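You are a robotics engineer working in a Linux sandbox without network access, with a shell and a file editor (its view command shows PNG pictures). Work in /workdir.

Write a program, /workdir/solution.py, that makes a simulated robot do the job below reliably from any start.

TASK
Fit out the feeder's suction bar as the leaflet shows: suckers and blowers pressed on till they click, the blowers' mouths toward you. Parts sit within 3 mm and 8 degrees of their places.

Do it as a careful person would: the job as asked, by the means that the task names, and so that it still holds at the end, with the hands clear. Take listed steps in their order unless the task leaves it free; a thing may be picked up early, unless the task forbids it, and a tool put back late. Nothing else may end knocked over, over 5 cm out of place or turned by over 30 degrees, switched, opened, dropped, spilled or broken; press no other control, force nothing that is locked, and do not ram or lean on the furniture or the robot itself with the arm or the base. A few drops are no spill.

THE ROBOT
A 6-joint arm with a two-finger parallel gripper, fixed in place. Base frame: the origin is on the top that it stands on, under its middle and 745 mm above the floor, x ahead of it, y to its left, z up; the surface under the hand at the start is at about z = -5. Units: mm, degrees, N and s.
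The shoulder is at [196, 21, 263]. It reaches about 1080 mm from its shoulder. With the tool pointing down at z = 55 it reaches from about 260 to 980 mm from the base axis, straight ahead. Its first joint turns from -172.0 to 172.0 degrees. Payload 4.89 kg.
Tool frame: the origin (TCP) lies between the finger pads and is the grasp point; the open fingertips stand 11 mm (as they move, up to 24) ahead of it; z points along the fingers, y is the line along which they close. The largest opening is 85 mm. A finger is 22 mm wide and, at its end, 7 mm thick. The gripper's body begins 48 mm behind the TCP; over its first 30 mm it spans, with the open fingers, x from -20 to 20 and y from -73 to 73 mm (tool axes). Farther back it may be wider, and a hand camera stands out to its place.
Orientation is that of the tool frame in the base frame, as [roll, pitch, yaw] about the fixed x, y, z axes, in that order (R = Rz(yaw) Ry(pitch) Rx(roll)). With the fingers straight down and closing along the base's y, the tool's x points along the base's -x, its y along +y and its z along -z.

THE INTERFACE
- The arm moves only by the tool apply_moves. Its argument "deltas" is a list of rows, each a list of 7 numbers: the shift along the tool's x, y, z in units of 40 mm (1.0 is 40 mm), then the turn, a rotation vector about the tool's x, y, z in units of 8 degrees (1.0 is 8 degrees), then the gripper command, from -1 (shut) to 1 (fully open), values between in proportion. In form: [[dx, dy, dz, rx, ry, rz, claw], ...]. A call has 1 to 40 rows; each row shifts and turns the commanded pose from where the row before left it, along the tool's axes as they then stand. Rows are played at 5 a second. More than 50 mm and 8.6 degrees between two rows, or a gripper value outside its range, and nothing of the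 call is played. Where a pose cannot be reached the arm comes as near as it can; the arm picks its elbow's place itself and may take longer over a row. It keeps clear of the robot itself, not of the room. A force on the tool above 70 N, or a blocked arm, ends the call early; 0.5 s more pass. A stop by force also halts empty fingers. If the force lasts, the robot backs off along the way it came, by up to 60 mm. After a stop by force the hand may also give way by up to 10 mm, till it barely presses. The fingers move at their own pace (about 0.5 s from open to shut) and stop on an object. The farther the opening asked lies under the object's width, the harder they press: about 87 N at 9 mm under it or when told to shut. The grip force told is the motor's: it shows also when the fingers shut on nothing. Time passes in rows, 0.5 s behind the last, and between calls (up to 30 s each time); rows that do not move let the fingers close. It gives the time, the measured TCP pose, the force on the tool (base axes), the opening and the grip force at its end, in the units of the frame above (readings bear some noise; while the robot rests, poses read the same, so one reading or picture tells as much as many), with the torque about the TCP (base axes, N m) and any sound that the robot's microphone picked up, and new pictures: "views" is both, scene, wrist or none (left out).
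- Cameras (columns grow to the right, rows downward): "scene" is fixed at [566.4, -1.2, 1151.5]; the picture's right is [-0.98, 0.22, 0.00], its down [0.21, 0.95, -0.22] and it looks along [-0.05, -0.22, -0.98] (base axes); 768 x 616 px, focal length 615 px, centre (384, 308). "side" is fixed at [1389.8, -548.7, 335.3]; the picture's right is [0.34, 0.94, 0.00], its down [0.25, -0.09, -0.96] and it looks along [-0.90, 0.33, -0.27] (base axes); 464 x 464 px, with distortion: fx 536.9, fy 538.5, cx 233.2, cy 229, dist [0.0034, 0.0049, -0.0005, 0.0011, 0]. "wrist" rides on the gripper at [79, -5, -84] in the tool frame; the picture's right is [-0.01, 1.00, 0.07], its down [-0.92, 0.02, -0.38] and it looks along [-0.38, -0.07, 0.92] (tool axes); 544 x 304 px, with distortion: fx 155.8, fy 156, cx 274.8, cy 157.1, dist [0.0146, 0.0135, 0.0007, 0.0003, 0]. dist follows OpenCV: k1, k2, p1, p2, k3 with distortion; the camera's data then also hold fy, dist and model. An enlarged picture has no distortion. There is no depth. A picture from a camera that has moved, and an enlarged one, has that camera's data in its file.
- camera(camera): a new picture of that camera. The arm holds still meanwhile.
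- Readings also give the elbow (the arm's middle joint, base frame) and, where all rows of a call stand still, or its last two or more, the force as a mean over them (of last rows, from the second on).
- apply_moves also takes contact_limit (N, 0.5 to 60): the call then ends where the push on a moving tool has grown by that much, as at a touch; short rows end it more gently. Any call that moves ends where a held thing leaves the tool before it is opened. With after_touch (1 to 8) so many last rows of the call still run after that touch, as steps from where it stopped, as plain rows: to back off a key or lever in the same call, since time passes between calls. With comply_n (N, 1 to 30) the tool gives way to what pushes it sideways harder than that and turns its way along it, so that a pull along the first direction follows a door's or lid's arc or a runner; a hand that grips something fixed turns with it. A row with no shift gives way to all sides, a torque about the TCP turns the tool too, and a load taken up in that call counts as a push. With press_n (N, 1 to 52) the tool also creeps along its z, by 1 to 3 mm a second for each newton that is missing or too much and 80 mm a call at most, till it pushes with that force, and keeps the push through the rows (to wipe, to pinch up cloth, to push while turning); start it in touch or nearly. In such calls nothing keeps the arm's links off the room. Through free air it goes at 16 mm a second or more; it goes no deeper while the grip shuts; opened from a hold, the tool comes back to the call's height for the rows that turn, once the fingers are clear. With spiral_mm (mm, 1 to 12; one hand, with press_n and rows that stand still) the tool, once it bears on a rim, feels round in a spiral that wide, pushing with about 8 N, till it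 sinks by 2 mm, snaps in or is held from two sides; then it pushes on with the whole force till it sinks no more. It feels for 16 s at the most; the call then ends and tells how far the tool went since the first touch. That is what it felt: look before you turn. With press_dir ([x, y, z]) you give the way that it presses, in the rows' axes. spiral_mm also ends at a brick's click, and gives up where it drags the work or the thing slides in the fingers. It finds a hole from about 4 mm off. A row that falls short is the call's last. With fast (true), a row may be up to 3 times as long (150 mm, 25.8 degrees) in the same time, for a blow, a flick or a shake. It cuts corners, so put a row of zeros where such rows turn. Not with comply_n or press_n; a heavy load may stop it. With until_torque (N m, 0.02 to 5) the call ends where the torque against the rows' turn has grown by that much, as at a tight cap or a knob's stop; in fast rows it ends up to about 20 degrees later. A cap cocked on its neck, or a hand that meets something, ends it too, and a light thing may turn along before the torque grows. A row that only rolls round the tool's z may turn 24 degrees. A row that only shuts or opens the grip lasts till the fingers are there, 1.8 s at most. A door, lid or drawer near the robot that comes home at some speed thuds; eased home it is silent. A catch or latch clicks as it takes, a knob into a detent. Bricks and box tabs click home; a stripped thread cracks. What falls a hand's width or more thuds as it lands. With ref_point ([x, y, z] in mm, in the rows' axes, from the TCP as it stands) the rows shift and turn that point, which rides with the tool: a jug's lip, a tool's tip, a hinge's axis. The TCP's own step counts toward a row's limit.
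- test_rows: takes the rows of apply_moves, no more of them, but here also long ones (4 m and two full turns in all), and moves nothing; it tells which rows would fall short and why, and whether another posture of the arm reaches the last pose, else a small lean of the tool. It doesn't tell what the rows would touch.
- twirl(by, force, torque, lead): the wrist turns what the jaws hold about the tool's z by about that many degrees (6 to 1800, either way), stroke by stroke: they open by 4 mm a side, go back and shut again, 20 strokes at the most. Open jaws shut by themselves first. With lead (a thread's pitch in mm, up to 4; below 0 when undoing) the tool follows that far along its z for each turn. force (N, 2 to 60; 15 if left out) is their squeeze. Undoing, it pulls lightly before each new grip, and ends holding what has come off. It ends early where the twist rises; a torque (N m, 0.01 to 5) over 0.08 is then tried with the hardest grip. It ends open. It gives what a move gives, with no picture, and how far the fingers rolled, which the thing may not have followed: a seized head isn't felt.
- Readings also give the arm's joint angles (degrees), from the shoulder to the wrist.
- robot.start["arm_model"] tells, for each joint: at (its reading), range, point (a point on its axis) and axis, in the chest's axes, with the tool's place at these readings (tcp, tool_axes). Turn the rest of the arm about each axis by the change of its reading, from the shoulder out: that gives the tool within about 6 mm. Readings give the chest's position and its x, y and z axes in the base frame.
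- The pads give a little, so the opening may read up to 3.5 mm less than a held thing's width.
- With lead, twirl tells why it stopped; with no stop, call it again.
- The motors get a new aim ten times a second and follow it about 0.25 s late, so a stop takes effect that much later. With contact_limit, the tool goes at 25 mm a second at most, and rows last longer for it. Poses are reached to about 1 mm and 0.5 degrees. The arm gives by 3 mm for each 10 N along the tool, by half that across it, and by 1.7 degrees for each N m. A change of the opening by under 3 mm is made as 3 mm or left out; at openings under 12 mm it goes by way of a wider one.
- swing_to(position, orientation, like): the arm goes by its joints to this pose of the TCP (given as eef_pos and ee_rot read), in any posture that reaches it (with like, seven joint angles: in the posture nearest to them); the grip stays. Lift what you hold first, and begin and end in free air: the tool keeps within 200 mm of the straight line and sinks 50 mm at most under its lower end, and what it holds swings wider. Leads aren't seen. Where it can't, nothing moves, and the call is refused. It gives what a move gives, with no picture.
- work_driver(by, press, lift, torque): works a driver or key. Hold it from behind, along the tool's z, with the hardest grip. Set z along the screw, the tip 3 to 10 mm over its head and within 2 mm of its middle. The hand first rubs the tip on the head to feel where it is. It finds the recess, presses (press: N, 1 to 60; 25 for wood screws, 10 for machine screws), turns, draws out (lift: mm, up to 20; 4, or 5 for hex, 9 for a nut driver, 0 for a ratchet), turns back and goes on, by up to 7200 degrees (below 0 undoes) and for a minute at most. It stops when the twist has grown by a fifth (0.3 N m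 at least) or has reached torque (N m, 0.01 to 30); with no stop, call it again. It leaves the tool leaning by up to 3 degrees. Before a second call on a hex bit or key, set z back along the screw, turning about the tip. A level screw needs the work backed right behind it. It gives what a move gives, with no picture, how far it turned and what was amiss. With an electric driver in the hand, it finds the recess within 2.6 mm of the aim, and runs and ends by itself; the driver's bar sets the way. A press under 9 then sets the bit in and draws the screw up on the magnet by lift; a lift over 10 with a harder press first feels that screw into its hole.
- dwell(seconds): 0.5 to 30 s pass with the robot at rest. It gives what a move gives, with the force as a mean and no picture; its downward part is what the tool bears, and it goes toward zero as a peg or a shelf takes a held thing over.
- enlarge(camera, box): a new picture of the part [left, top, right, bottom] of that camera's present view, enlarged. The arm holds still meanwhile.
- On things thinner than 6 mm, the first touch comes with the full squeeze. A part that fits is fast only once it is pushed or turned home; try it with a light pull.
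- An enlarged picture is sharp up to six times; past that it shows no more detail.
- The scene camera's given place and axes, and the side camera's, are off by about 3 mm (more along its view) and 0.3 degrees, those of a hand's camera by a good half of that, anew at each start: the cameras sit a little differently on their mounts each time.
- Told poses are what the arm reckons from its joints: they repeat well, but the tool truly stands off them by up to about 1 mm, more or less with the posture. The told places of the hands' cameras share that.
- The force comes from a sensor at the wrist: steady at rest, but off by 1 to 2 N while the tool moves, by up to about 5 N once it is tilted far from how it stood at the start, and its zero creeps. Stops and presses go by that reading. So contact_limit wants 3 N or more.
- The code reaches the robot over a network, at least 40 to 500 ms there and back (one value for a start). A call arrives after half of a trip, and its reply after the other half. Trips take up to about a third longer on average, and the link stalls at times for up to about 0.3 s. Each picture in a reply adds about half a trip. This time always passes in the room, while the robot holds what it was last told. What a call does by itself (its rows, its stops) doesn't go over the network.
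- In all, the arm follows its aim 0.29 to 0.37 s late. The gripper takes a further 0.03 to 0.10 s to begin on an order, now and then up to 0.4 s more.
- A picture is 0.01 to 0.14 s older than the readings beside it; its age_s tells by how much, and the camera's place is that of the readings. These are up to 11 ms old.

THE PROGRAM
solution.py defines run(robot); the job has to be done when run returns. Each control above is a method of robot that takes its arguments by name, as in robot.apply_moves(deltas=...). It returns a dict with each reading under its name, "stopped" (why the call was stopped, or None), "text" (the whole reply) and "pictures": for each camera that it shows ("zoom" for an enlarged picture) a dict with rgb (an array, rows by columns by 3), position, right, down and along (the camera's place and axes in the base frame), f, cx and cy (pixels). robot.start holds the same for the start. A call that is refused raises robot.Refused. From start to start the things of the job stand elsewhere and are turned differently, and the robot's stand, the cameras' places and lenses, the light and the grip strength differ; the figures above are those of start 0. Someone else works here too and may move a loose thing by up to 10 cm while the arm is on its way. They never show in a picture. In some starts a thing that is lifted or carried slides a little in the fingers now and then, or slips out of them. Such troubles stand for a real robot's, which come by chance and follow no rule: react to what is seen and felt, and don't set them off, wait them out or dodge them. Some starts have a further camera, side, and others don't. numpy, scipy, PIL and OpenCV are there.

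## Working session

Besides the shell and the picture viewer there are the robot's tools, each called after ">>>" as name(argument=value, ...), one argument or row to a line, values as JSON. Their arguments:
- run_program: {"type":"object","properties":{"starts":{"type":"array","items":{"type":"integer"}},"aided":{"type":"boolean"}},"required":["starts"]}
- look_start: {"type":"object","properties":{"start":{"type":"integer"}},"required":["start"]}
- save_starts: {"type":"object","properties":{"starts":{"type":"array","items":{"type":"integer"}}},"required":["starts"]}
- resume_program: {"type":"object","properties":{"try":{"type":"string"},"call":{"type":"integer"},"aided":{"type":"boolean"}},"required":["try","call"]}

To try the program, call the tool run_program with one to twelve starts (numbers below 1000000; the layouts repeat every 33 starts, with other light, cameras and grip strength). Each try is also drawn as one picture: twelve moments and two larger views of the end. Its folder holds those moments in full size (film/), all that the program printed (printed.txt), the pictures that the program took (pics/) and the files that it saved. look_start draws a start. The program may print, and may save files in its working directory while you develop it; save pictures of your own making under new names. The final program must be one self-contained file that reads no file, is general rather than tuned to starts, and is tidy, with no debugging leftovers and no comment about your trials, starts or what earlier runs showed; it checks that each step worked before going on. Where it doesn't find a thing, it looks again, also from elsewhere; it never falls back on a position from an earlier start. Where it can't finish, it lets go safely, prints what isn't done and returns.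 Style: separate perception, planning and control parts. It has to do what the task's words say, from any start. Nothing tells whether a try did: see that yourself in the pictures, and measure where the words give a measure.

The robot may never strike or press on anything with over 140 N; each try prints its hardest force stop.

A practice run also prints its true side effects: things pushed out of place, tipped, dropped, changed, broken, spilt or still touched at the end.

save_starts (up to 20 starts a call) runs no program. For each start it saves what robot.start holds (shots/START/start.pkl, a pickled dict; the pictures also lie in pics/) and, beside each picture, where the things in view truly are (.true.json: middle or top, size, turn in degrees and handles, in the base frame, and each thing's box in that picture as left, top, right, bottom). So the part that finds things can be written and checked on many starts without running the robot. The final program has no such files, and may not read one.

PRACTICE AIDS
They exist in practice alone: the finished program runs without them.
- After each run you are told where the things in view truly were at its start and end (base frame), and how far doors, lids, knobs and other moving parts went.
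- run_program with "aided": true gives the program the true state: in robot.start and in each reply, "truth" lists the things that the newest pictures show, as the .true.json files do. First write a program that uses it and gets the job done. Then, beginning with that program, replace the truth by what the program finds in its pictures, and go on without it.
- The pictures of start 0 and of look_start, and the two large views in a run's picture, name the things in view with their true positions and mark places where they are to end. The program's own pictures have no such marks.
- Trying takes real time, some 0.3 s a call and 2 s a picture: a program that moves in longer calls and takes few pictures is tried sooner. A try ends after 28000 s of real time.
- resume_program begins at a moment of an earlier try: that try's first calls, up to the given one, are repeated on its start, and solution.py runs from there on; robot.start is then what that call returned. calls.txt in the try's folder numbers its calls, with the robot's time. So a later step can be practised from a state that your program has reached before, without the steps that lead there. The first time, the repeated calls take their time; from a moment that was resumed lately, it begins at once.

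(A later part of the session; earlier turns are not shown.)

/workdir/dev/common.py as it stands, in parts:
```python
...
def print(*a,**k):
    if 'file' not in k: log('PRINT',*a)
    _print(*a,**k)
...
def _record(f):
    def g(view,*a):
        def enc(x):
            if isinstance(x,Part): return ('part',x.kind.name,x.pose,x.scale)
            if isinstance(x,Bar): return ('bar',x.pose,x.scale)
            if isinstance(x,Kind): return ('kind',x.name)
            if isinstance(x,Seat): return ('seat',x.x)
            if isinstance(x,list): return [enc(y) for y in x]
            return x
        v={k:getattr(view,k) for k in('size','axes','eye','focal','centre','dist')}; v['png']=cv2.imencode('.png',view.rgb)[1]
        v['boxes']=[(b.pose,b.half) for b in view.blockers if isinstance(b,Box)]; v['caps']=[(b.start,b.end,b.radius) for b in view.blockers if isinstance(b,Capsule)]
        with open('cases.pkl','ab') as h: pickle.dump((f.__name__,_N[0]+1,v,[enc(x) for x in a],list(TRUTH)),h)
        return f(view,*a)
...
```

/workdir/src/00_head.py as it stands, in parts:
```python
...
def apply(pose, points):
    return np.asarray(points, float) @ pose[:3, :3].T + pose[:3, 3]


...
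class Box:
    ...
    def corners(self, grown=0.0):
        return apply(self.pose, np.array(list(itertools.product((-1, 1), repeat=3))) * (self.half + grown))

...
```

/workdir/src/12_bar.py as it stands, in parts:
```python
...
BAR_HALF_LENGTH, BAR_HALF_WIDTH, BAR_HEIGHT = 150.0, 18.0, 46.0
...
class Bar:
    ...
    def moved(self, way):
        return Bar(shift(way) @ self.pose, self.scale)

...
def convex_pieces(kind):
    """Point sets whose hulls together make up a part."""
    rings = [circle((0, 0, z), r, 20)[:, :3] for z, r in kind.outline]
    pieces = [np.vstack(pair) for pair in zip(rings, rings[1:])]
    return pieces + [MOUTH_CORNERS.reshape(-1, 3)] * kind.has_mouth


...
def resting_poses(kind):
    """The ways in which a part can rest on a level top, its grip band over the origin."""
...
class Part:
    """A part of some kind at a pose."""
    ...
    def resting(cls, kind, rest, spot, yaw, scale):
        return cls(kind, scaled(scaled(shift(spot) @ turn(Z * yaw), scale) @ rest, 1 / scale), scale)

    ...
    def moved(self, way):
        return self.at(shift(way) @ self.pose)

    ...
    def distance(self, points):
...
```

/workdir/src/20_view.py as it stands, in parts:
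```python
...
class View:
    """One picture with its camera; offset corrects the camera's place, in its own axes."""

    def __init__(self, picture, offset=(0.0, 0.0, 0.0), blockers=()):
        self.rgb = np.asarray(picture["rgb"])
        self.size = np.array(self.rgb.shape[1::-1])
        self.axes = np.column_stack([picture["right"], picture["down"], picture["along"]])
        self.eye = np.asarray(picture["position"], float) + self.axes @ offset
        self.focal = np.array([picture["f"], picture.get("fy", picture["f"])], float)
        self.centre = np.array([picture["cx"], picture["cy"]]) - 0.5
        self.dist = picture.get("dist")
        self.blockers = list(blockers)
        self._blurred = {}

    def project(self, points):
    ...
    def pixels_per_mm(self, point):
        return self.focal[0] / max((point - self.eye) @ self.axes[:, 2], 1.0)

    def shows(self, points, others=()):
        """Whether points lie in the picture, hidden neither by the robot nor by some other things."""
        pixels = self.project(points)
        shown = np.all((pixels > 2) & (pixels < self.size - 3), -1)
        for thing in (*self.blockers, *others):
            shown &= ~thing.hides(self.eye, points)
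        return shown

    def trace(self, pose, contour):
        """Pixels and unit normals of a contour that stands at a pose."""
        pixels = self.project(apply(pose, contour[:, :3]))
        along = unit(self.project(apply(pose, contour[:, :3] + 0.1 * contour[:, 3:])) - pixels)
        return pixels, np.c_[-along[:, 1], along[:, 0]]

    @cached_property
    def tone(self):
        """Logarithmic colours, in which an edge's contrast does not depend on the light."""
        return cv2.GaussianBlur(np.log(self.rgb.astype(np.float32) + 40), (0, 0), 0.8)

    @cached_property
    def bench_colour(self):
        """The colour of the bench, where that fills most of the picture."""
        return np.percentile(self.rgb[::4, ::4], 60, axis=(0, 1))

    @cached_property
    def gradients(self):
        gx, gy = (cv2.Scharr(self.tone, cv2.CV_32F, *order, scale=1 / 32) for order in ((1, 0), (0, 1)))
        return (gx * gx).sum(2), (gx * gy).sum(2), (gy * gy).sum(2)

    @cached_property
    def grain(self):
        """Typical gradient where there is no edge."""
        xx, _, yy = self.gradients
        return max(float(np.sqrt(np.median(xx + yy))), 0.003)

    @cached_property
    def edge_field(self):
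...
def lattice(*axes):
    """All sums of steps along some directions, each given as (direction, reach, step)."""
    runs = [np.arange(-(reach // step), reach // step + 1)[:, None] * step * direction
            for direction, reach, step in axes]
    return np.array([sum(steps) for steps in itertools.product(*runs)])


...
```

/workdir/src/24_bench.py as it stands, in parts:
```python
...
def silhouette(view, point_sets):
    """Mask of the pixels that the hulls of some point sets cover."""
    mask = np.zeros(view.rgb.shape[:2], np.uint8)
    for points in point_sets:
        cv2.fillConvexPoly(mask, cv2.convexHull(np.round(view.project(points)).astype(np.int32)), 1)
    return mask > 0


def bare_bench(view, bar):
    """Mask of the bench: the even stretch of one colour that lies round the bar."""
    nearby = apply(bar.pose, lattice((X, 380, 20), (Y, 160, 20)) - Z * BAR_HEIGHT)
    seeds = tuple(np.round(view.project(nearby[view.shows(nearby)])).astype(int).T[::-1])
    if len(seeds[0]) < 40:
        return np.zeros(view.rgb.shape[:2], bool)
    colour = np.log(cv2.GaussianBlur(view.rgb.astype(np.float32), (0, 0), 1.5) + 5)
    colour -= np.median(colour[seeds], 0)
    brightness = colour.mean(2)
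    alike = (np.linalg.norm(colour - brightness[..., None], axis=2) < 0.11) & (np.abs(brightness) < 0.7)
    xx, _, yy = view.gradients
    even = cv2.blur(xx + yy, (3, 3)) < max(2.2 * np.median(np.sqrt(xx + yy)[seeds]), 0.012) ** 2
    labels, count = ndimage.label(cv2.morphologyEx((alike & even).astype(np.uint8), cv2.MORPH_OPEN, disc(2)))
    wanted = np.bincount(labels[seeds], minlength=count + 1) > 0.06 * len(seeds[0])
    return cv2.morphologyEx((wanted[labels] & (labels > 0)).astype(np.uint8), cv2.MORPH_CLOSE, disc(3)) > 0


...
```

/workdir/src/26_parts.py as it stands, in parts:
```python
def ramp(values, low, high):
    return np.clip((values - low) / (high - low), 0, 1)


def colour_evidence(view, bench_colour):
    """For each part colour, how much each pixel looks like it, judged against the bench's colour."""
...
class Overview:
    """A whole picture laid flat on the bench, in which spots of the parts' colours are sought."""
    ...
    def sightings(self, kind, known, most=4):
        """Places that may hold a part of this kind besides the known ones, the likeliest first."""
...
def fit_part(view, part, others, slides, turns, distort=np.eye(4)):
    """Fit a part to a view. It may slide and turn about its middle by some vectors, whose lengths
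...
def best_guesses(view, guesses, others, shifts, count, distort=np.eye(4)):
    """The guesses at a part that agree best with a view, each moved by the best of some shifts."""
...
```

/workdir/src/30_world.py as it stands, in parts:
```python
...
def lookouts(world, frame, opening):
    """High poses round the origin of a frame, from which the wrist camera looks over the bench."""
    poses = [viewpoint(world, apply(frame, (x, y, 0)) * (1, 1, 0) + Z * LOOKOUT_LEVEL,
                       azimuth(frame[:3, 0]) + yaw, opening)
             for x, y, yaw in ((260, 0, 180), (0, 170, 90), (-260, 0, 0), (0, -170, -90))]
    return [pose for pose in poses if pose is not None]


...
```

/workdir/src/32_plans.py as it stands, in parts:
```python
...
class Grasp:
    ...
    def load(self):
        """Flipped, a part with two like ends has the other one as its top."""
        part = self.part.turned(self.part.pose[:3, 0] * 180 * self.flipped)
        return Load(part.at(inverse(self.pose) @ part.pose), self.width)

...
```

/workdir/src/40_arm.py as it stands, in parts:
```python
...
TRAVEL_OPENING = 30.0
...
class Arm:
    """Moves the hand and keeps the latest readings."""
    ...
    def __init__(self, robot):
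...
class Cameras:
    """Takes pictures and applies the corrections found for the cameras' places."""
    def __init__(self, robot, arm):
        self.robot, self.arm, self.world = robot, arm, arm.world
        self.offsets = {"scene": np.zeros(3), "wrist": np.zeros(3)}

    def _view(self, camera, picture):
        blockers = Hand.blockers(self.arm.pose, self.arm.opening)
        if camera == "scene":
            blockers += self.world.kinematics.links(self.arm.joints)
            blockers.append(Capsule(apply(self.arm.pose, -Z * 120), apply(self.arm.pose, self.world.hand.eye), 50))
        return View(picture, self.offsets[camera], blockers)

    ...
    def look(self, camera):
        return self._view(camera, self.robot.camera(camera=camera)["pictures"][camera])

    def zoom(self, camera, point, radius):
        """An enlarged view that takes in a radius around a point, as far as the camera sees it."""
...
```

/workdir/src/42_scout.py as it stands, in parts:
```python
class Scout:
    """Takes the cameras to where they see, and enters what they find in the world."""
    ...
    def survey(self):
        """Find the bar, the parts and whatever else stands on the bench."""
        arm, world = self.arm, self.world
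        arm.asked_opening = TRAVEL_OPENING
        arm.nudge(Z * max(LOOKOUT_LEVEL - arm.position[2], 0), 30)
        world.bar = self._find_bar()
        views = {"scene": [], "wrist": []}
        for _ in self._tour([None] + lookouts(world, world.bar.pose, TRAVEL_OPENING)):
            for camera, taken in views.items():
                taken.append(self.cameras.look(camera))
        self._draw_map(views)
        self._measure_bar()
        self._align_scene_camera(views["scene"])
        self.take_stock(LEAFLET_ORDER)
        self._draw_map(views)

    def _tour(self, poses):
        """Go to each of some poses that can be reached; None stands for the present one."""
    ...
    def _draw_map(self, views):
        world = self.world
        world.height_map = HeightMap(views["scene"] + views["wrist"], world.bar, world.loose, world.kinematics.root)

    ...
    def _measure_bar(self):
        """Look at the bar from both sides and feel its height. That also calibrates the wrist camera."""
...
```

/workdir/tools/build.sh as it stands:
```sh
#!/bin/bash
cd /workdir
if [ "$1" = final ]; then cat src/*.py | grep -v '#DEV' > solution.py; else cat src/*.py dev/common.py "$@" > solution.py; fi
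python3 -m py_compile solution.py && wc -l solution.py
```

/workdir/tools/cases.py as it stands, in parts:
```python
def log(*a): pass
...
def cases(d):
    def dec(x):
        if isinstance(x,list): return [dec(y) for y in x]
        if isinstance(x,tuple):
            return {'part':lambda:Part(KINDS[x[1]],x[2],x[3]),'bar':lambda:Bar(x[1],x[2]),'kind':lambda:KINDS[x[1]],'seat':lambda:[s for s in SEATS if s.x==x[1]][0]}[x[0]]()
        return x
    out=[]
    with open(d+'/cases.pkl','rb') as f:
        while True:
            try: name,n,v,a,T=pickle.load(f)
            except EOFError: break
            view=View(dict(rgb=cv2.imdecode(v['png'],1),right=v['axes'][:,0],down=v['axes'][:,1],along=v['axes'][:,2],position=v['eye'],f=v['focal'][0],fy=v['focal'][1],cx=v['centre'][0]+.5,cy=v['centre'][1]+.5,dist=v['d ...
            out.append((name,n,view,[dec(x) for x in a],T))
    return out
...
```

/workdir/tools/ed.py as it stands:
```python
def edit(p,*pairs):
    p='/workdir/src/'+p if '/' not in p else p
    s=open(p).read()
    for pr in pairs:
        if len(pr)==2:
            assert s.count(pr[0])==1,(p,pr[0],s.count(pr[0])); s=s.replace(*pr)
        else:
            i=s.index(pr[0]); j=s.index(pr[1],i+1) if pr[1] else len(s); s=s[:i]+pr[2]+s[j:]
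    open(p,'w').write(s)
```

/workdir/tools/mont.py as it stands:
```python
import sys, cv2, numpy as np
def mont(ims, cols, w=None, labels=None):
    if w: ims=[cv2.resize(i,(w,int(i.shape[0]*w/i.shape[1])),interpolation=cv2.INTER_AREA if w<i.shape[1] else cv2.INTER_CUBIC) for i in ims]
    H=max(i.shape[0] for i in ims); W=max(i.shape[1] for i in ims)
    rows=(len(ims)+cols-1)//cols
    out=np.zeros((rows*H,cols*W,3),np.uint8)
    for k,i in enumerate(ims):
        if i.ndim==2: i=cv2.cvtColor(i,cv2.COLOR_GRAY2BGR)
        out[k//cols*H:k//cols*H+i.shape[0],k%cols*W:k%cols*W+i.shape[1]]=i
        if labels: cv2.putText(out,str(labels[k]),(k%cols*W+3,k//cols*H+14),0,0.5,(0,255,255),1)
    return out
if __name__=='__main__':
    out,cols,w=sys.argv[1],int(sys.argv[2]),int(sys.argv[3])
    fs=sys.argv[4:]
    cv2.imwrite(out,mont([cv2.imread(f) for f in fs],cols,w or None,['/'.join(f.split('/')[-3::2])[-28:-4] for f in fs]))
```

```bash
cd /workdir && for n in 3 6; do echo "== $n"; uniq runs/011_start$n/log.txt | grep -v "held\|fit0" | head -48 | cut -c1-150; done; python3 tools/mont.py /tmp/m.png 4 400 runs/011_start1/fit001.jpg runs/011_start1/fit002.jpg runs/011_start1/fit007.jpg runs/011_start1/fit008.jpg runs/011_start2/fit002.jpg runs/011_start2/fit007.jpg runs/011_start2/fit010.jpg runs/011_start4/fit010.jpg
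```

```text
== 3
    2 bar scene [543.6  11.1  39.6] scale 0.986 support 0.91
   40 bar seen 4 [541.   14.3  42.4] scale 0.980 support 0.54
   49 bar felt [541.   14.3  42.2] yaw -166.0 scale 0.980 support 0.54 [-1.7 -1.  -0.6]
   49 scene offset [-2.6  2.6  0. ] support 0.85
   58    lead scene brass [477. 128.] [477.7 127.6   9.9] ERR [ 0.7  0.6 -0.1] tilt 0/0
   58    lead scene brass [569. 164.] [569.  163.6   9.9] ERR [ 1.   0.6 -0.1] tilt 0/0
   58    lead scene black [ 479. -176.] [ 478.8 -174.9    7.9] ERR [-0.2 -0.9 -0.1] tilt 0/0
   58    lead scene black [ 673. -106.] [ 672.4 -105.5    7.9] ERR [ 0.4 -1.5 -0.1] tilt 0/0
   58    lead scene blue [ 433. -108.] [ 432.6 -106.7    7.9] ERR [-0.4 -0.7 -0.1] tilt 0/0
   58    lead scene blue [517.  42.] [517.4  42.3   7.9] ERR [ 0.4  0.3 -0.1] tilt 0/0
   58    lead scene red [309. 178.] [311.4 177.    5. ] ERR [-0.1  0.8 -0.1] tilt 90/90 yaw -178/3.0
   58    lead scene red [757. 114.] [758.8 109.    5. ] ERR [ 1.7 -0.1 -0.1] tilt 90/90 yaw 110/-69.0
   58    lead scene steel [713.  18.] [714.9  18.6   5. ] ERR [ 0.9 -0.4 -0. ] tilt 0/0
   58    lead scene steel [569. 114.] [570.  114.9   5. ] ERR [ 1.  -0.1 -0. ] tilt 0/0
   58 fetch brass [477.7 127.6   9.9] tilt 0 yaw -150 lean 0 w 22
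   72    hover [477.3 127.1   9.9] moved [-0.5 -0.5  0. ] ERR [ 0.3  0.1 -0.1] tilt 0/0
   80    grip 21.2 of 21.6, 26 N [ 0.3 -0.1  0.4]
   82 deliver 125 yaw -180 lean 0 descent 59.3
   84    load ERR [-0.3  0.5 -0.4] tilt 0/1
   84    aim: bar [-0.3 -0.3  0. ] hand [0.1 0.2 0.1] [ 0. -0. -0.]
   94    depth 34.3 side [-0.1 -0.1] F [-0.7  0.7  1.1] grip 21.2 26
   97    seated: height -0.1 angle 0.0 ERR [ 0.  -0.1 -0.2] tilt 0/0
   97 fetch brass [569.  163.6   9.9] tilt 0 yaw -150 lean 0 w 22
  101    hover [568.  163.4   9.9] moved [-0.9 -0.2  0. ] ERR [ 0.   0.4 -0.1] tilt 0/0
  108    grip 21.6 of 21.6, 28 N [ 0.2 -0.1  0.5]
  109 deliver -125 yaw -165 lean 0 descent 59.3
  111    load ERR [0.3 0.4 0.5] tilt 0/0
  111    aim: bar [0.3 0.3 0. ] hand [ 0.1 -0.   0.1] [ 0. -0. -0.]
  120    depth 34.1 side [ 0.3 -0.1] F [ 0.2 -0.2  1.7] grip 21.6 29
  124    seated: height 0.8 angle -0.0 ERR [1.  0.5 0.7] tilt 0/0
  124 fetch steel [714.9  18.6   5. ] tilt 0 yaw 165 lean 0 w 18
  129    hover [714.   19.1   5. ] moved [-0.9  0.6  0. ] ERR [-0.   0.1 -0. ] tilt 0/0
  137    grip 17.2 of 17.6, 26 N [ 0.2 -0.   0.5]
  138 deliver 25 yaw -90 lean 0 descent 49.5
  138 PRINT short steel sleeve: there is no clear way for the arm
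  138 deliver 25 yaw -90 lean 0 descent 49.5
  138 PRINT short steel sleeve: there is no clear way for the arm
  138 deliver 25 yaw -90 lean 0 descent 49.5
  138 PRINT short steel sleeve: there is no clear way for the arm
  138 deliver BENCH yaw -164 lean 0 descent 45.0
  138 PRINT short steel sleeve: there is no clear way for the arm
  138 deliver BENCH yaw -164 lean 0 descent 45.0
  138 PRINT short steel sleeve: there is no clear way for the arm
  138 deliver BENCH yaw -164 lean 0 descent 45.0
  138 PRINT short steel sleeve: there is no clear way for the arm
  138 deliver BENCH yaw -164 lean 0 descent 45.0
  138 PRINT short steel sleeve: there is no clear way for the arm
  138 deliver BENCH yaw -164 lean 0 descent 45.0
== 6
    1 bar scene [566.8 138.8  39.6] scale 0.983 support 0.98
   50 bar seen 4 [565.3 137.7  40.4] scale 0.978 support 0.67
   60 bar felt [565.3 137.7  41.7] yaw -139.1 scale 0.978 support 0.67 [-1.2  0.3 -2.1]
   60 scene offset [-1.8 -0.8  0. ] support 0.92
   69    lead scene brass [771. 438.] [771.1 437.8   9.4] ERR [ 0.1  2.8 -0.6] tilt 0/0
   69    lead scene brass [819. 622.] [817.5 608.3   7.5] ERR [ 46.5 173.3  -2.5] tilt 90/0
   69    lead scene black [501. 248.] [500.6 247.7   7.5] ERR [-0.4  0.7 -0.5] tilt 0/0
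   69    lead scene black [557.   2.] [557.9   1.    7.5] ERR [ 0.9  0.  -0.5] tilt 0/0
   69    lead scene blue [943. 236.] [942.1 234.5   7.5] ERR [ 1.1  1.5 -0.5] tilt 0/0
   69    lead scene blue [803. 182.] [803.4 180.    7.5] ERR [ 1.4  1.  -0.5] tilt 0/0
   69    lead scene red [ 411. -210.] [ 412.3 -210.4    4.5] ERR [ 0.8 -1.6 -0.5] tilt 90/90 yaw -123/58.0
   69    lead scene red [ 483. -188.] [ 479.7 -192.5    4.5] ERR [ 1.1 -0.8 -0.5] tilt 90/90 yaw 69/-111.0
   69    lead scene steel [ 337. -198.] [ 331.8 -199.8    4.5] ERR [ 0.8 -1.8 -0.5] tilt 0/0
   69    lead scene steel [1037.  116.] [1036.7  113.7    5.5] ERR [705.7 311.7   0.5] tilt 90/0
   69 fetch brass [771.1 437.8   9.4] tilt 0 yaw -120 lean 0 w 22
   90    hover [770.4 436.    9.4] moved [-0.6 -1.8  0. ] ERR [-0.6  1.  -0.6] tilt 0/0
   98    grip 16.0 of 21.5, 0 N [-0.2 -0.5 -0.4]
  102 PRINT long brass sleeve: the fingers did not get hold of it
  102 fetch brass [770.4 436.    9.4] tilt 0 yaw -120 lean 0 w 22
  104 PRINT long brass sleeve: the long brass sleeve is not where it was seen
  104 PRINT long brass sleeve: none is in sight and within reach
  104 PRINT stopping: gave up on the long brass sleeves
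  117 PRINT not done: a long brass sleeve is not put on; a long brass sleeve is not put on; a short steel sleeve is not put on; a short steel sleeve i
```

View /tmp/m.png

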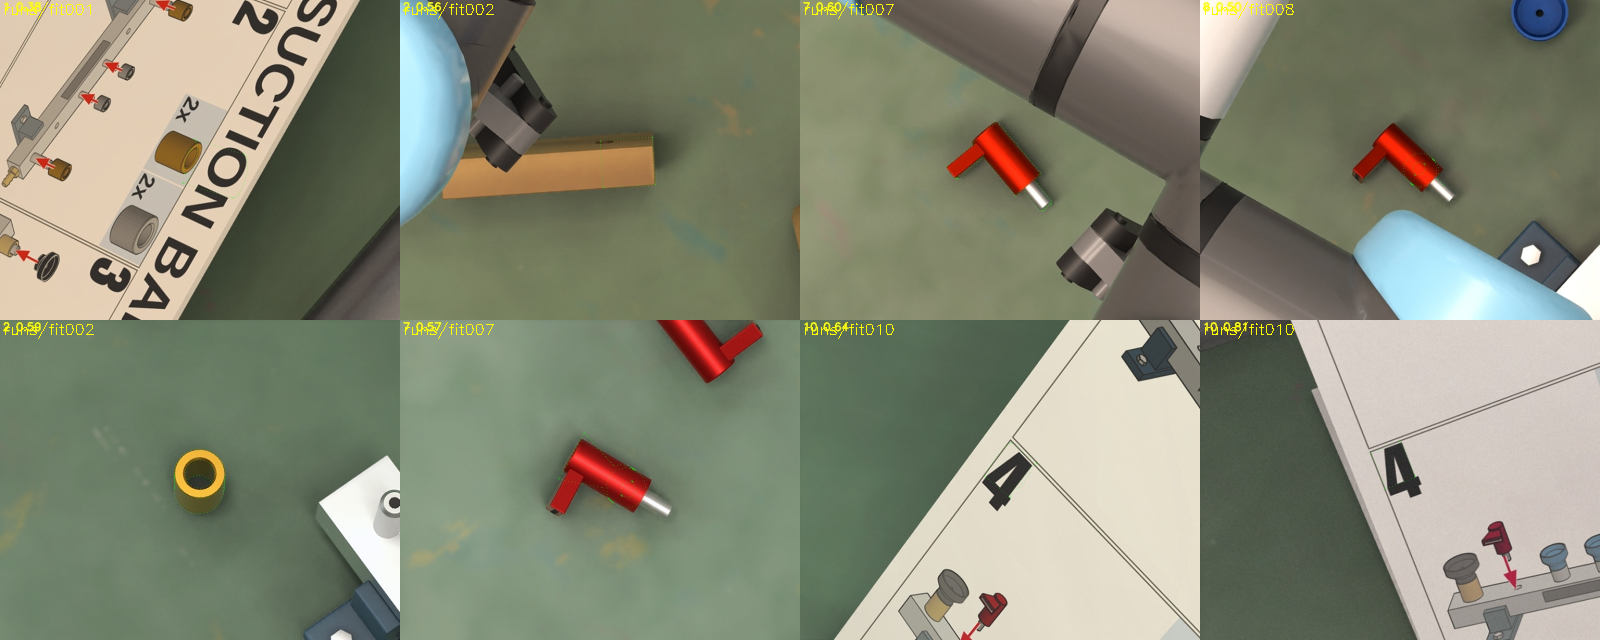

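```bash
cd /workdir && cat tools/ld.py && cat > /tmp/a1.py <<'E'
exec(open('tools/ld.py').read()); exec(open('tools/cases.py').read())
import glob,json
np.set_printoptions(precision=2,suppress=True,linewidth=200)
for d in sorted(glob.glob('runs/01[01]_*')):
    out={768:[],544:[]}
    for name,n,view,a,T in cases(d):
        if name=='find_resting':
            c=np.log(view.bench_colour+5); out[view.size[0]].append(np.r_[c-c.mean(),np.exp(c.mean())])
    for k,v in out.items():
        v=np.array(v); print(d,k,len(v),np.median(v,0),np.percentile(np.abs(v-np.median(v,0)),75,axis=0))
import collections
cnt=collections.Counter()
for f in glob.glob('shots/*/pics/*scene*.true.json')+glob.glob('shots/*/*scene*.true.json'):
    T=json.load(open(f)); T=T if isinstance(T,list) else T.get('things',T)
    for t in T: cnt[t['name'],t.get('tilt')]+=1
print(cnt)
E
export OMP_NUM_THREADS=1 OPENBLAS_NUM_THREADS=1; python3 /tmp/a1.py
```

```text
import glob,sys,time,pickle
sys.path.insert(0,'/workdir/tools')
from u import load,rect
from mont import mont
for _f in sorted(glob.glob('/workdir/src/*.py')): exec(compile(open(_f).read(),_f,'exec'))
np.set_printoptions(precision=2,suppress=True,linewidth=170)
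def draw(view,pts,up=2,col=(0,255,0),im=None,gain=1.0):
    if im is None: im=cv2.resize(np.clip(view.rgb[:,:,::-1]*gain,0,255).astype(np.uint8),None,fx=up,fy=up,interpolation=cv2.INTER_CUBIC)
    for u,v in (view.project(pts)+.5)*up-.5:
        if 0<=u<im.shape[1]-1 and 0<=v<im.shape[0]-1: im[int(round(v)),int(round(u))]=col
    return im
runs/010_start0 768 14 [ -0.01   0.09  -0.07 116.07] [ 0.01  0.02  0.01 12.07]
runs/010_start0 544 16 [  0.     0.08  -0.09 108.69] [ 0.01  0.01  0.01 19.36]
runs/011_start1 768 10 [  0.05   0.11  -0.15 109.25] [0.02 0.02 0.01 8.71]
runs/011_start1 544 6 [  0.04   0.12  -0.16 107.58] [0.01 0.   0.01 5.5 ]
runs/011_start2 768 10 [ -0.04   0.12  -0.08 117.35] [ 0.01  0.02  0.01 15.1 ]
runs/011_start2 544 3 [-0.02  0.12 -0.11 81.3 ] [0.   0.   0.   1.17]
runs/011_start3 768 10 [ -0.05   0.1   -0.06 121.39] [ 0.01  0.01  0.01 12.14]
runs/011_start3 544 4 [-0.06  0.1  -0.04 92.26] [0.   0.   0.   3.42]
runs/011_start4 768 10 [ -0.01   0.08  -0.07 105.25] [ 0.01  0.01  0.01 11.52]
runs/011_start4 544 3 [  0.     0.09  -0.09 109.73] [ 0.01  0.01  0.01 13.43]
runs/011_start5 768 9 [ -0.07   0.1   -0.03 158.95] [ 0.01  0.01  0.01 21.69]
runs/011_start5 544 14 [ -0.06   0.1   -0.04 115.49] [0.01 0.01 0.01 7.22]
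runs/011_start6 768 10 [ -0.07   0.06   0.01 159.29] [0.01 0.01 0.01 4.2 ]
runs/011_start6 544 2 [ -0.13   0.07   0.06 119.51] [0. 0. 0. 0.]
Counter({('long brass sleeve', 0): 38, ('short steel sleeve', 0): 38, ('big black sucker', 0): 38, ('small blue sucker', 0): 38, ('red blower', 90): 38, ('leaflet', 0): 10, ('drilled block', 0): 5, ('feeder spares pack', 0): 4, ('drilled block', 90): 2, ('drier bottle', 0): 2, ('drilled block', 180): 1, ('steel pile corner', 0): 1, ('tall can with yellow ink', 0): 1})
```

```bash
cd /workdir && python3 - <<'E'
exec(open('/workdir/tools/ed.py').read())
edit('20_view.py',
('''    def __init__(self, picture, offset=(0.0, 0.0, 0.0), blockers=()):''','''    def __init__(self, picture, offset=(0.0, 0.0, 0.0), blockers=(), bench_tint=None):'''),
('''        self.blockers = list(blockers)
''','''        self.blockers, self.bench_tint = list(blockers), bench_tint
'''),
('''    @cached_property
    def bench_colour(self):''','''    @cached_property
    def gradients''','''    @cached_property
    def tint(self):
        """Logarithmic colours less their brightness, which are much the same in light and shade."""
        colour = np.log(cv2.GaussianBlur(self.rgb.astype(np.float32), (0, 0), 1.5) + 5)
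        return colour - colour.mean(2, keepdims=True)

    @cached_property
    def bench_likeness(self):
        return 1 - ramp(np.linalg.norm(self.tint - np.float32(self.bench_tint), axis=2), 0.05, 0.10)

    @cached_property
    def bench_colour(self):
        return np.average(self.rgb.reshape(-1, 3), 0, self.bench_likeness.ravel() + 1e-3)

'''))
edit('24_bench.py',
('def bare_bench(view, bar):','''    xx, _, yy = view.gradients
    even''','''def pixels_round_bar(view, bar):
    """Rows and columns of pixels most of which show the bench."""
    nearby = apply(bar.pose, lattice((X, 380, 20), (Y, 160, 20)) - Z * BAR_HEIGHT)
    return tuple(np.round(view.project(nearby[view.shows(nearby)])).astype(int).T[::-1])


def bench_tint(views, bar):
    return np.median(np.vstack([view.tint[pixels_round_bar(view, bar)] for view in views]), 0)


def bare_bench(view, bar):
    """Mask of the bench: the even stretch of one colour that lies round the bar."""
    seeds = pixels_round_bar(view, bar)
    if len(seeds[0]) < 40:
        return np.zeros(view.rgb.shape[:2], bool)
    brightness = np.log(cv2.GaussianBlur(view.rgb.astype(np.float32), (0, 0), 1.5) + 5).mean(2)
    alike = ((np.linalg.norm(view.tint - np.median(view.tint[seeds], 0), axis=2) < 0.11)
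             & (np.abs(brightness - np.median(brightness[seeds])) < 0.7))
'''))
edit('40_arm.py',
('''"wrist": np.zeros(3)}
''','''"wrist": np.zeros(3)}
        self.bench_tints = {}
'''),
('View(picture, self.offsets[camera], blockers)','View(picture, self.offsets[camera], blockers, self.bench_tints.get(camera))'))
edit('42_scout.py',
('''        self._draw_map(views)
        self._measure_bar()''','''        self.cameras.bench_tints = {camera: bench_tint(taken, world.bar) for camera, taken in views.items()}
        self._draw_map(views)
        self._measure_bar()'''))
edit('/workdir/dev/common.py',("'centre','dist')}","'centre','dist','bench_tint')}"))
edit('/workdir/tools/cases.py',("v.get('caps',[])])","v.get('caps',[])],bench_tint=v.get('bench_tint'))"))
E
cat > dev/leads.py <<'E'
def _none(view,*a): return None
_none.__name__='find_resting'
_rec=_record(_none)
def _stock(self,kinds):
    world=self.world; done={'scene':[], 'wrist':[]}; close=[]
    for _ in self._tour(lookouts(world, world.bar.pose, TRAVEL_OPENING)):
        for camera in ("scene","wrist"):
            ov=Overview(self.cameras.look(camera),world.bar)
            for kind in kinds:
                for spot in ov.sightings(kind,[],5):
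                    if not any(k is kind and np.linalg.norm(s-spot)<25 for k,s in done[camera]):
                        done[camera].append((kind,spot))
                        _rec(self.cameras.zoom(camera,spot,48),kind,spot,world.bar,[])
def run(robot):
    Scout.take_stock=_stock
    arm = Arm(robot); scout = Scout(arm, Cameras(robot, arm)); scout.survey()
E
tools/build.sh dev/leads.py
```

```text
2109 solution.py
```

>>> run_program(
  starts=[1,2,3,6,8,9,11,13],
  aided=true,
)

```text
start 1: the program ran to its end; ended at 97 s after 116 calls; force stops 0; side effects: none; picture: runs/012_start1/film.png
truly, at the start (base frame, mm): long brass sleeve middle [589.0, -95.0, 5.0], turned -53.0 degrees; short steel sleeve middle [341.0, 175.0, 0.0], turned -106.0 degrees; long brass sleeve middle [414.0, -93.0, 5.0], turned 117.0 degrees; short steel sleeve middle [423.0, 121.0, 0.0], turned 38.0 degrees; big black sucker middle [-11.0, 399.0, 3.0], turned -109.0 degrees; small blue sucker middle [260.0, -16.0, 3.0], turned -54.0 degrees; red blower middle [497.0, -242.0, 1.0], turned 133.0 degrees; big black sucker middle [137.0, 280.0, 3.0], turned -18.0 degrees; small blue sucker middle [442.0, 159.0, 3.0], turned 64.0 degrees; red blower middle [342.0, -78.0, 1.0], turned 139.0 degrees; leaflet middle [433.0, 377.0, 115.0], turned -30.0 degrees; drier bottle middle [168.0, 626.0, 103.0], turned -65.0 degrees
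truly, at the end (base frame, mm): long brass sleeve middle [589.0, -95.0, 5.0], turned -53.0 degrees; short steel sleeve middle [341.0, 175.0, 0.0], turned -106.0 degrees; long brass sleeve middle [414.0, -93.0, 5.0], turned 117.0 degrees; short steel sleeve middle [423.0, 121.0, 0.0], turned 38.0 degrees; big black sucker middle [-11.0, 399.0, 3.0], turned -109.0 degrees; small blue sucker middle [260.0, -16.0, 3.0], turned -54.0 degrees; red blower middle [497.0, -242.0, 1.0], turned 133.0 degrees; big black sucker middle [137.0, 280.0, 3.0], turned -18.0 degrees; small blue sucker middle [442.0, 159.0, 3.0], turned 64.0 degrees; red blower middle [342.0, -78.0, 1.0], turned 139.0 degrees

start 2: the program ran to its end; ended at 77 s after 113 calls; force stops 0; side effects: none; picture: runs/012_start2/film.png
truly, at the start (base frame, mm): long brass sleeve middle [446.0, -590.0, 9.0], turned 73.0 degrees; short steel sleeve middle [109.0, -411.0, 4.0], turned 69.0 degrees; long brass sleeve middle [593.0, -514.0, 9.0], turned 150.0 degrees; short steel sleeve middle [108.0, -546.0, 4.0], turned 30.0 degrees; big black sucker middle [217.0, -624.0, 7.0], turned 54.0 degrees; small blue sucker middle [322.0, -479.0, 7.0], turned -66.0 degrees; red blower middle [282.0, -358.0, 5.0], turned 56.0 degrees; big black sucker middle [497.0, -689.0, 7.0], turned -61.0 degrees; small blue sucker middle [169.0, -564.0, 7.0], turned -153.0 degrees; red blower middle [294.0, -276.0, 5.0], turned -102.0 degrees; leaflet middle [117.0, -794.0, 134.0], turned 149.0 degrees; drilled block middle [-80.0, -403.0, 5.0], turned 170.0 degrees
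truly, at the end (base frame, mm): long brass sleeve middle [446.0, -590.0, 9.0], turned 73.0 degrees; short steel sleeve middle [109.0, -411.0, 4.0], turned 69.0 degrees; long brass sleeve middle [593.0, -514.0, 9.0], turned 150.0 degrees; short steel sleeve middle [108.0, -546.0, 4.0], turned 30.0 degrees; big black sucker middle [217.0, -624.0, 7.0], turned 54.0 degrees; small blue sucker middle [322.0, -479.0, 7.0], turned -66.0 degrees; red blower middle [282.0, -358.0, 5.0], turned 56.0 degrees; big black sucker middle [497.0, -689.0, 7.0], turned -61.0 degrees; small blue sucker middle [169.0, -564.0, 7.0], turned -153.0 degrees; red blower middle [294.0, -276.0, 5.0], turned -102.0 degrees; leather ink dabber middle [472.0, -420.0, 46.0], turned 96.0 degrees

start 3: the program ran to its end; ended at 90 s after 103 calls; force stops 0; side effects: none; picture: runs/012_start3/film.png
truly, at the start (base frame, mm): long brass sleeve middle [568.0, 163.0, 10.0], turned 106.0 degrees; short steel sleeve middle [569.0, 115.0, 5.0], turned 121.0 degrees; long brass sleeve middle [477.0, 127.0, 10.0], turned 64.0 degrees; short steel sleeve middle [714.0, 19.0, 5.0], turned -13.0 degrees; big black sucker middle [479.0, -174.0, 8.0], turned 177.0 degrees; small blue sucker middle [433.0, -106.0, 8.0], turned 99.0 degrees; red blower middle [748.0, 114.0, 6.0], turned -69.0 degrees; big black sucker middle [672.0, -104.0, 8.0], turned -16.0 degrees; small blue sucker middle [517.0, 42.0, 8.0], turned -102.0 degrees; red blower middle [304.0, 169.0, 6.0], turned 3.0 degrees; leaflet middle [575.0, -286.0, 127.0], turned -170.0 degrees; drilled block middle [302.0, -111.0, 6.0], turned 41.0 degrees
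truly, at the end (base frame, mm): long brass sleeve middle [568.0, 163.0, 10.0], turned 106.0 degrees; short steel sleeve middle [569.0, 115.0, 5.0], turned 121.0 degrees; long brass sleeve middle [477.0, 127.0, 10.0], turned 64.0 degrees; short steel sleeve middle [714.0, 19.0, 5.0], turned -13.0 degrees; big black sucker middle [479.0, -174.0, 8.0], turned 177.0 degrees; small blue sucker middle [433.0, -106.0, 8.0], turned 99.0 degrees; red blower middle [748.0, 114.0, 6.0], turned -69.0 degrees; big black sucker middle [672.0, -104.0, 8.0], turned -16.0 degrees; small blue sucker middle [517.0, 42.0, 8.0], turned -102.0 degrees; red blower middle [304.0, 169.0, 6.0], turned 3.0 degrees

start 6: the program ran to its end; ended at 138 s after 113 calls; force stops 0; side effects: none; picture: runs/012_start6/film.png
truly, at the start (base frame, mm): long brass sleeve middle [771.0, 435.0, 10.0], turned 74.0 degrees; short steel sleeve middle [331.0, -198.0, 5.0], turned 32.0 degrees; long brass sleeve middle [338.0, 51.0, 10.0], turned -106.0 degrees; short steel sleeve middle [232.0, 148.0, 5.0], turned -114.0 degrees; big black sucker middle [557.0, 1.0, 8.0], turned 49.0 degrees; small blue sucker middle [802.0, 179.0, 8.0], turned -70.0 degrees; red blower middle [413.0, -219.0, 6.0], turned 58.0 degrees; big black sucker middle [501.0, 247.0, 8.0], turned 180.0 degrees; small blue sucker middle [941.0, 233.0, 8.0], turned 36.0 degrees; red blower middle [475.0, -182.0, 6.0], turned -111.0 degrees; steel pile corner middle [526.0, 467.0, 132.0], turned 81.0 degrees
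truly, at the end (base frame, mm): long brass sleeve middle [771.0, 435.0, 10.0], turned 74.0 degrees; short steel sleeve middle [331.0, -198.0, 5.0], turned 32.0 degrees; long brass sleeve middle [338.0, 51.0, 10.0], turned -106.0 degrees; short steel sleeve middle [232.0, 148.0, 5.0], turned -114.0 degrees; big black sucker middle [557.0, 1.0, 8.0], turned 49.0 degrees; small blue sucker middle [802.0, 179.0, 8.0], turned -70.0 degrees; red blower middle [413.0, -219.0, 6.0], turned 58.0 degrees; big black sucker middle [501.0, 247.0, 8.0], turned 180.0 degrees; small blue sucker middle [941.0, 233.0, 8.0], turned 36.0 degrees; red blower middle [475.0, -182.0, 6.0], turned -111.0 degrees; steel pile corner middle [526.0, 467.0, 132.0], turned 81.0 degrees

start 8: the program ran to its end; ended at 117 s after 108 calls; force stops 0; side effects: none; picture: runs/012_start8/film.png
truly, at the start (base frame, mm): long brass sleeve middle [681.0, -552.0, 4.0], turned 20.0 degrees; short steel sleeve middle [225.0, -248.0, -1.0], turned -7.0 degrees; long brass sleeve middle [341.0, -410.0, 4.0], turned 6.0 degrees; short steel sleeve middle [507.0, -355.0, -1.0], turned -53.0 degrees; big black sucker middle [446.0, -229.0, 2.0], turned -177.0 degrees; small blue sucker middle [229.0, -129.0, 2.0], turned 102.0 degrees; red blower middle [543.0, -409.0, 0.0], turned 3.0 degrees; big black sucker middle [357.0, -261.0, 2.0], turned -117.0 degrees; small blue sucker middle [640.0, -387.0, 2.0], turned 169.0 degrees; red blower middle [496.0, -494.0, 0.0], turned 166.0 degrees
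truly, at the end (base frame, mm): long brass sleeve middle [681.0, -552.0, 4.0], turned 20.0 degrees; short steel sleeve middle [225.0, -248.0, -1.0], turned -7.0 degrees; long brass sleeve middle [341.0, -410.0, 4.0], turned 6.0 degrees; short steel sleeve middle [507.0, -355.0, -1.0], turned -53.0 degrees; big black sucker middle [446.0, -229.0, 2.0], turned -177.0 degrees; small blue sucker middle [229.0, -129.0, 2.0], turned 102.0 degrees; red blower middle [543.0, -409.0, 0.0], turned 3.0 degrees; big black sucker middle [357.0, -261.0, 2.0], turned -117.0 degrees; small blue sucker middle [640.0, -387.0, 2.0], turned 169.0 degrees; red blower middle [496.0, -494.0, 0.0], turned 166.0 degrees

start 9: the program ran to its end; ended at 96 s after 105 calls; force stops 0; side effects: none; picture: runs/012_start9/film.png
truly, at the start (base frame, mm): long brass sleeve middle [103.0, 708.0, 4.0], turned 16.0 degrees; short steel sleeve middle [391.0, 289.0, -1.0], turned 163.0 degrees; long brass sleeve middle [255.0, 383.0, 4.0], turned -153.0 degrees; short steel sleeve middle [95.0, 335.0, -1.0], turned 2.0 degrees; big black sucker middle [24.0, 540.0, 2.0], turned -44.0 degrees; small blue sucker middle [154.0, 366.0, 2.0], turned -143.0 degrees; red blower middle [99.0, 935.0, 0.0], turned -69.0 degrees; big black sucker middle [27.0, 423.0, 2.0], turned 68.0 degrees; small blue sucker middle [74.0, 562.0, 2.0], turned 172.0 degrees; red blower middle [-153.0, 732.0, 0.0], turned 30.0 degrees
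truly, at the end (base frame, mm): long brass sleeve middle [103.0, 708.0, 4.0], turned 16.0 degrees; short steel sleeve middle [391.0, 289.0, -1.0], turned 163.0 degrees; long brass sleeve middle [255.0, 383.0, 4.0], turned -153.0 degrees; short steel sleeve middle [95.0, 335.0, -1.0], turned 2.0 degrees; big black sucker middle [24.0, 540.0, 2.0], turned -44.0 degrees; small blue sucker middle [154.0, 366.0, 2.0], turned -143.0 degrees; red blower middle [99.0, 935.0, 0.0], turned -69.0 degrees; big black sucker middle [27.0, 423.0, 2.0], turned 68.0 degrees; small blue sucker middle [74.0, 562.0, 2.0], turned 172.0 degrees; red blower middle [-153.0, 732.0, 0.0], turned 30.0 degrees

start 11: the program ran to its end; ended at 115 s after 108 calls; force stops 0; side effects: none; picture: runs/012_start11/film.png
truly, at the start (base frame, mm): long brass sleeve middle [822.0, -91.0, 12.0], turned 67.0 degrees; short steel sleeve middle [370.0, -147.0, 7.0], turned 38.0 degrees; long brass sleeve middle [722.0, -124.0, 12.0], turned 86.0 degrees; short steel sleeve middle [389.0, -286.0, 7.0], turned 41.0 degrees; big black sucker middle [740.0, -242.0, 10.0], turned -173.0 degrees; small blue sucker middle [469.0, -221.0, 10.0], turned -82.0 degrees; red blower middle [549.0, -204.0, 8.0], turned -153.0 degrees; big black sucker middle [559.0, -310.0, 10.0], turned -122.0 degrees; small blue sucker middle [363.0, -243.0, 10.0], turned -69.0 degrees; red blower middle [500.0, -132.0, 8.0], turned 105.0 degrees
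truly, at the end (base frame, mm): long brass sleeve middle [822.0, -91.0, 12.0], turned 67.0 degrees; short steel sleeve middle [370.0, -147.0, 7.0], turned 38.0 degrees; long brass sleeve middle [722.0, -124.0, 12.0], turned 86.0 degrees; short steel sleeve middle [389.0, -286.0, 7.0], turned 41.0 degrees; big black sucker middle [740.0, -242.0, 10.0], turned -173.0 degrees; small blue sucker middle [469.0, -221.0, 10.0], turned -82.0 degrees; red blower middle [549.0, -204.0, 8.0], turned -153.0 degrees; big black sucker middle [559.0, -310.0, 10.0], turned -122.0 degrees; small blue sucker middle [363.0, -243.0, 10.0], turned -69.0 degrees; red blower middle [500.0, -132.0, 8.0], turned 105.0 degrees

start 13: the program ran to its end; ended at 107 s after 103 calls; force stops 0; side effects: none; picture: runs/012_start13/film.png
truly, at the start (base frame, mm): long brass sleeve middle [281.0, -412.0, 7.0], turned 76.0 degrees; short steel sleeve middle [40.0, -532.0, 3.0], turned 12.0 degrees; long brass sleeve middle [466.0, -395.0, 7.0], turned -102.0 degrees; short steel sleeve middle [43.0, -452.0, 3.0], turned -95.0 degrees; big black sucker middle [538.0, -730.0, 6.0], turned 91.0 degrees; small blue sucker middle [164.0, -470.0, 6.0], turned 30.0 degrees; red blower middle [132.0, -353.0, 4.0], turned -83.0 degrees; big black sucker middle [349.0, -599.0, 6.0], turned -84.0 degrees; small blue sucker middle [213.0, -552.0, 6.0], turned 110.0 degrees; red blower middle [-118.0, -407.0, 4.0], turned 31.0 degrees
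truly, at the end (base frame, mm): long brass sleeve middle [281.0, -412.0, 7.0], turned 76.0 degrees; short steel sleeve middle [40.0, -532.0, 3.0], turned 12.0 degrees; long brass sleeve middle [466.0, -395.0, 7.0], turned -102.0 degrees; short steel sleeve middle [43.0, -452.0, 3.0], turned -95.0 degrees; big black sucker middle [538.0, -730.0, 6.0], turned 91.0 degrees; small blue sucker middle [164.0, -470.0, 6.0], turned 30.0 degrees; red blower middle [132.0, -353.0, 4.0], turned -83.0 degrees; big black sucker middle [349.0, -599.0, 6.0], turned -84.0 degrees; small blue sucker middle [213.0, -552.0, 6.0], turned 110.0 degrees; red blower middle [-118.0, -407.0, 4.0], turned 31.0 degrees
```

```bash
cd /workdir && cat > /tmp/a2.py <<'E'
exec(open('tools/ld.py').read()); exec(open('tools/cases.py').read())
def fits_of(view,kind,spot,bar):
    foot=np.array([*spot[:2], bar.bench_level]); out=[]
    others=[o for o in bar.boxes if o.distance(spot)<70]
    for ri,rest in enumerate(resting_poses(kind)):
        guesses=[]
        is_round = abs(rest[2, 2]) > 0.99 and not kind.has_mouth
        for yaw in range(0, 360, 360 if is_round else 12):
            guess = Part.resting(kind, rest, foot, yaw, bar.scale)
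            guesses.append(guess.moved((foot - guess.middle) * (1, 1, 0)))
        for g in best_guesses(view, guesses, [], lattice((X, 14, 1.5), (Y, 14, 1.5)), 2):
            p,s=fit_part(view, g, others, (3 * X, 3 * Y), (10 * Z,))
            out.append((ri,p.pose,s))
    return out
res=[]
for d in sys.argv[2:]:
    for k,(name,n,view,a,T) in enumerate(cases(d)):
        if name!='find_resting': continue
        kind,spot,bar,_=a
        res.append((d,k,fits_of(view,kind,spot,bar)))
pickle.dump(res,open(sys.argv[1],'wb'))
E
export OMP_NUM_THREADS=1 OPENBLAS_NUM_THREADS=1; time (python3 /tmp/a2.py /tmp/f1.pkl runs/012_start{1,2,3,6} & python3 /tmp/a2.py /tmp/f2.pkl runs/012_start{8,9,11,13}; wait)
```

```text
real	1m0.873s
user	1m55.435s
sys	0m1.507s
```

```bash
cd /workdir && cat > /tmp/a3.py <<'E'
exec(open('tools/ld.py').read()); exec(open('tools/cases.py').read())
res=pickle.load(open('/tmp/f1.pkl','rb'))+pickle.load(open('/tmp/f2.pkl','rb'))
C={}
def feats(view,part,others):
    dens=view.pixels_per_mm(part.middle)
    own=silhouette(view,[apply(part.frame,p) for p in convex_pieces(part.kind)])
    out=cv2.distanceTransform(np.uint8(~own),cv2.DIST_L2,3)/dens
    ins=cv2.distanceTransform(np.uint8(own),cv2.DIST_L2,3)/dens
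    known=silhouette(view,[b.corners(2) for b in others])
    ring=(out>1.5)&(out<4.5)&~known
    inner=(ins>0.8)
    ev=colour_evidence(view,view.bench_colour)
    if ring.sum()==0 or inner.sum()==0: return [0]*5
    return [view.bench_likeness[ring].mean(),view.bench_likeness[inner].mean(),ev[part.kind.colour][ring].mean(),ev[part.kind.colour][inner].mean(),max(ev[c][inner].mean() for c in('red','blue','brass') if c!=part.kind.colour)]
rows=[]
for d,k,fs in res:
    if d not in C:
        C[d]=cases(d); TT={}
        for c in C[d]:
            for t in c[4]: TT[t['name'],tuple(t['centre'])]=t
    name,n,view,(kind,spot,bar,_),T=C[d][k]
    ts=[t for t in TT.values() if t['name']==kind.name]
    near=min([np.linalg.norm((spot-t['centre'])[:2]) for t in ts])<25
    for ri,pose,s in fs:
        p=Part(kind,pose,bar.scale)
        c=apply(p.frame,(8,0,10)) if kind.has_mouth else p.middle
        ok=any(np.linalg.norm(c-t['centre'])<5 and abs(p.tilt-t['tilt'])<10 for t in ts)
        rows.append((d,k,kind.colour,view.size[0],ri,near,ok,s,feats(view,p,bar.boxes),pose,view.pixels_per_mm(p.middle)))
pickle.dump(rows,open('/tmp/rows.pkl','wb'))
for cam in (768,544):
  for col in('brass','steel','black','blue','red'):
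    best={}
    for r in rows:
        if r[2]==col and r[3]==cam and r[6] and r[7]>best.get(r[:2],[0]*9)[7]: best[r[:2]]=r
    A=np.array([[r[7],*r[8]] for r in best.values()])
    print(cam,col,'true',len(A),'of',len({r[:2] for r in rows if r[2]==col and r[3]==cam and r[5]}),'min',A.min(0),'p20',np.percentile(A,20,axis=0),'max',A.max(0))
    F=sorted([r for r in rows if r[2]==col and r[3]==cam and not r[6]],key=lambda r:-r[7]*r[8][0]**2*(1-r[8][1]))[:3]
    for r in F: print('      false',r[0][9:],r[1],'rest',r[4],'near' if r[5] else '    ',np.array([r[7],*r[8]]))
E
export OMP_NUM_THREADS=1 OPENBLAS_NUM_THREADS=1; time python3 /tmp/a3.py
```

```text
bash:  3756 Killed                     python3 /tmp/a3.py

real	0m29.733s
user	0m23.065s
sys	0m3.931s
```

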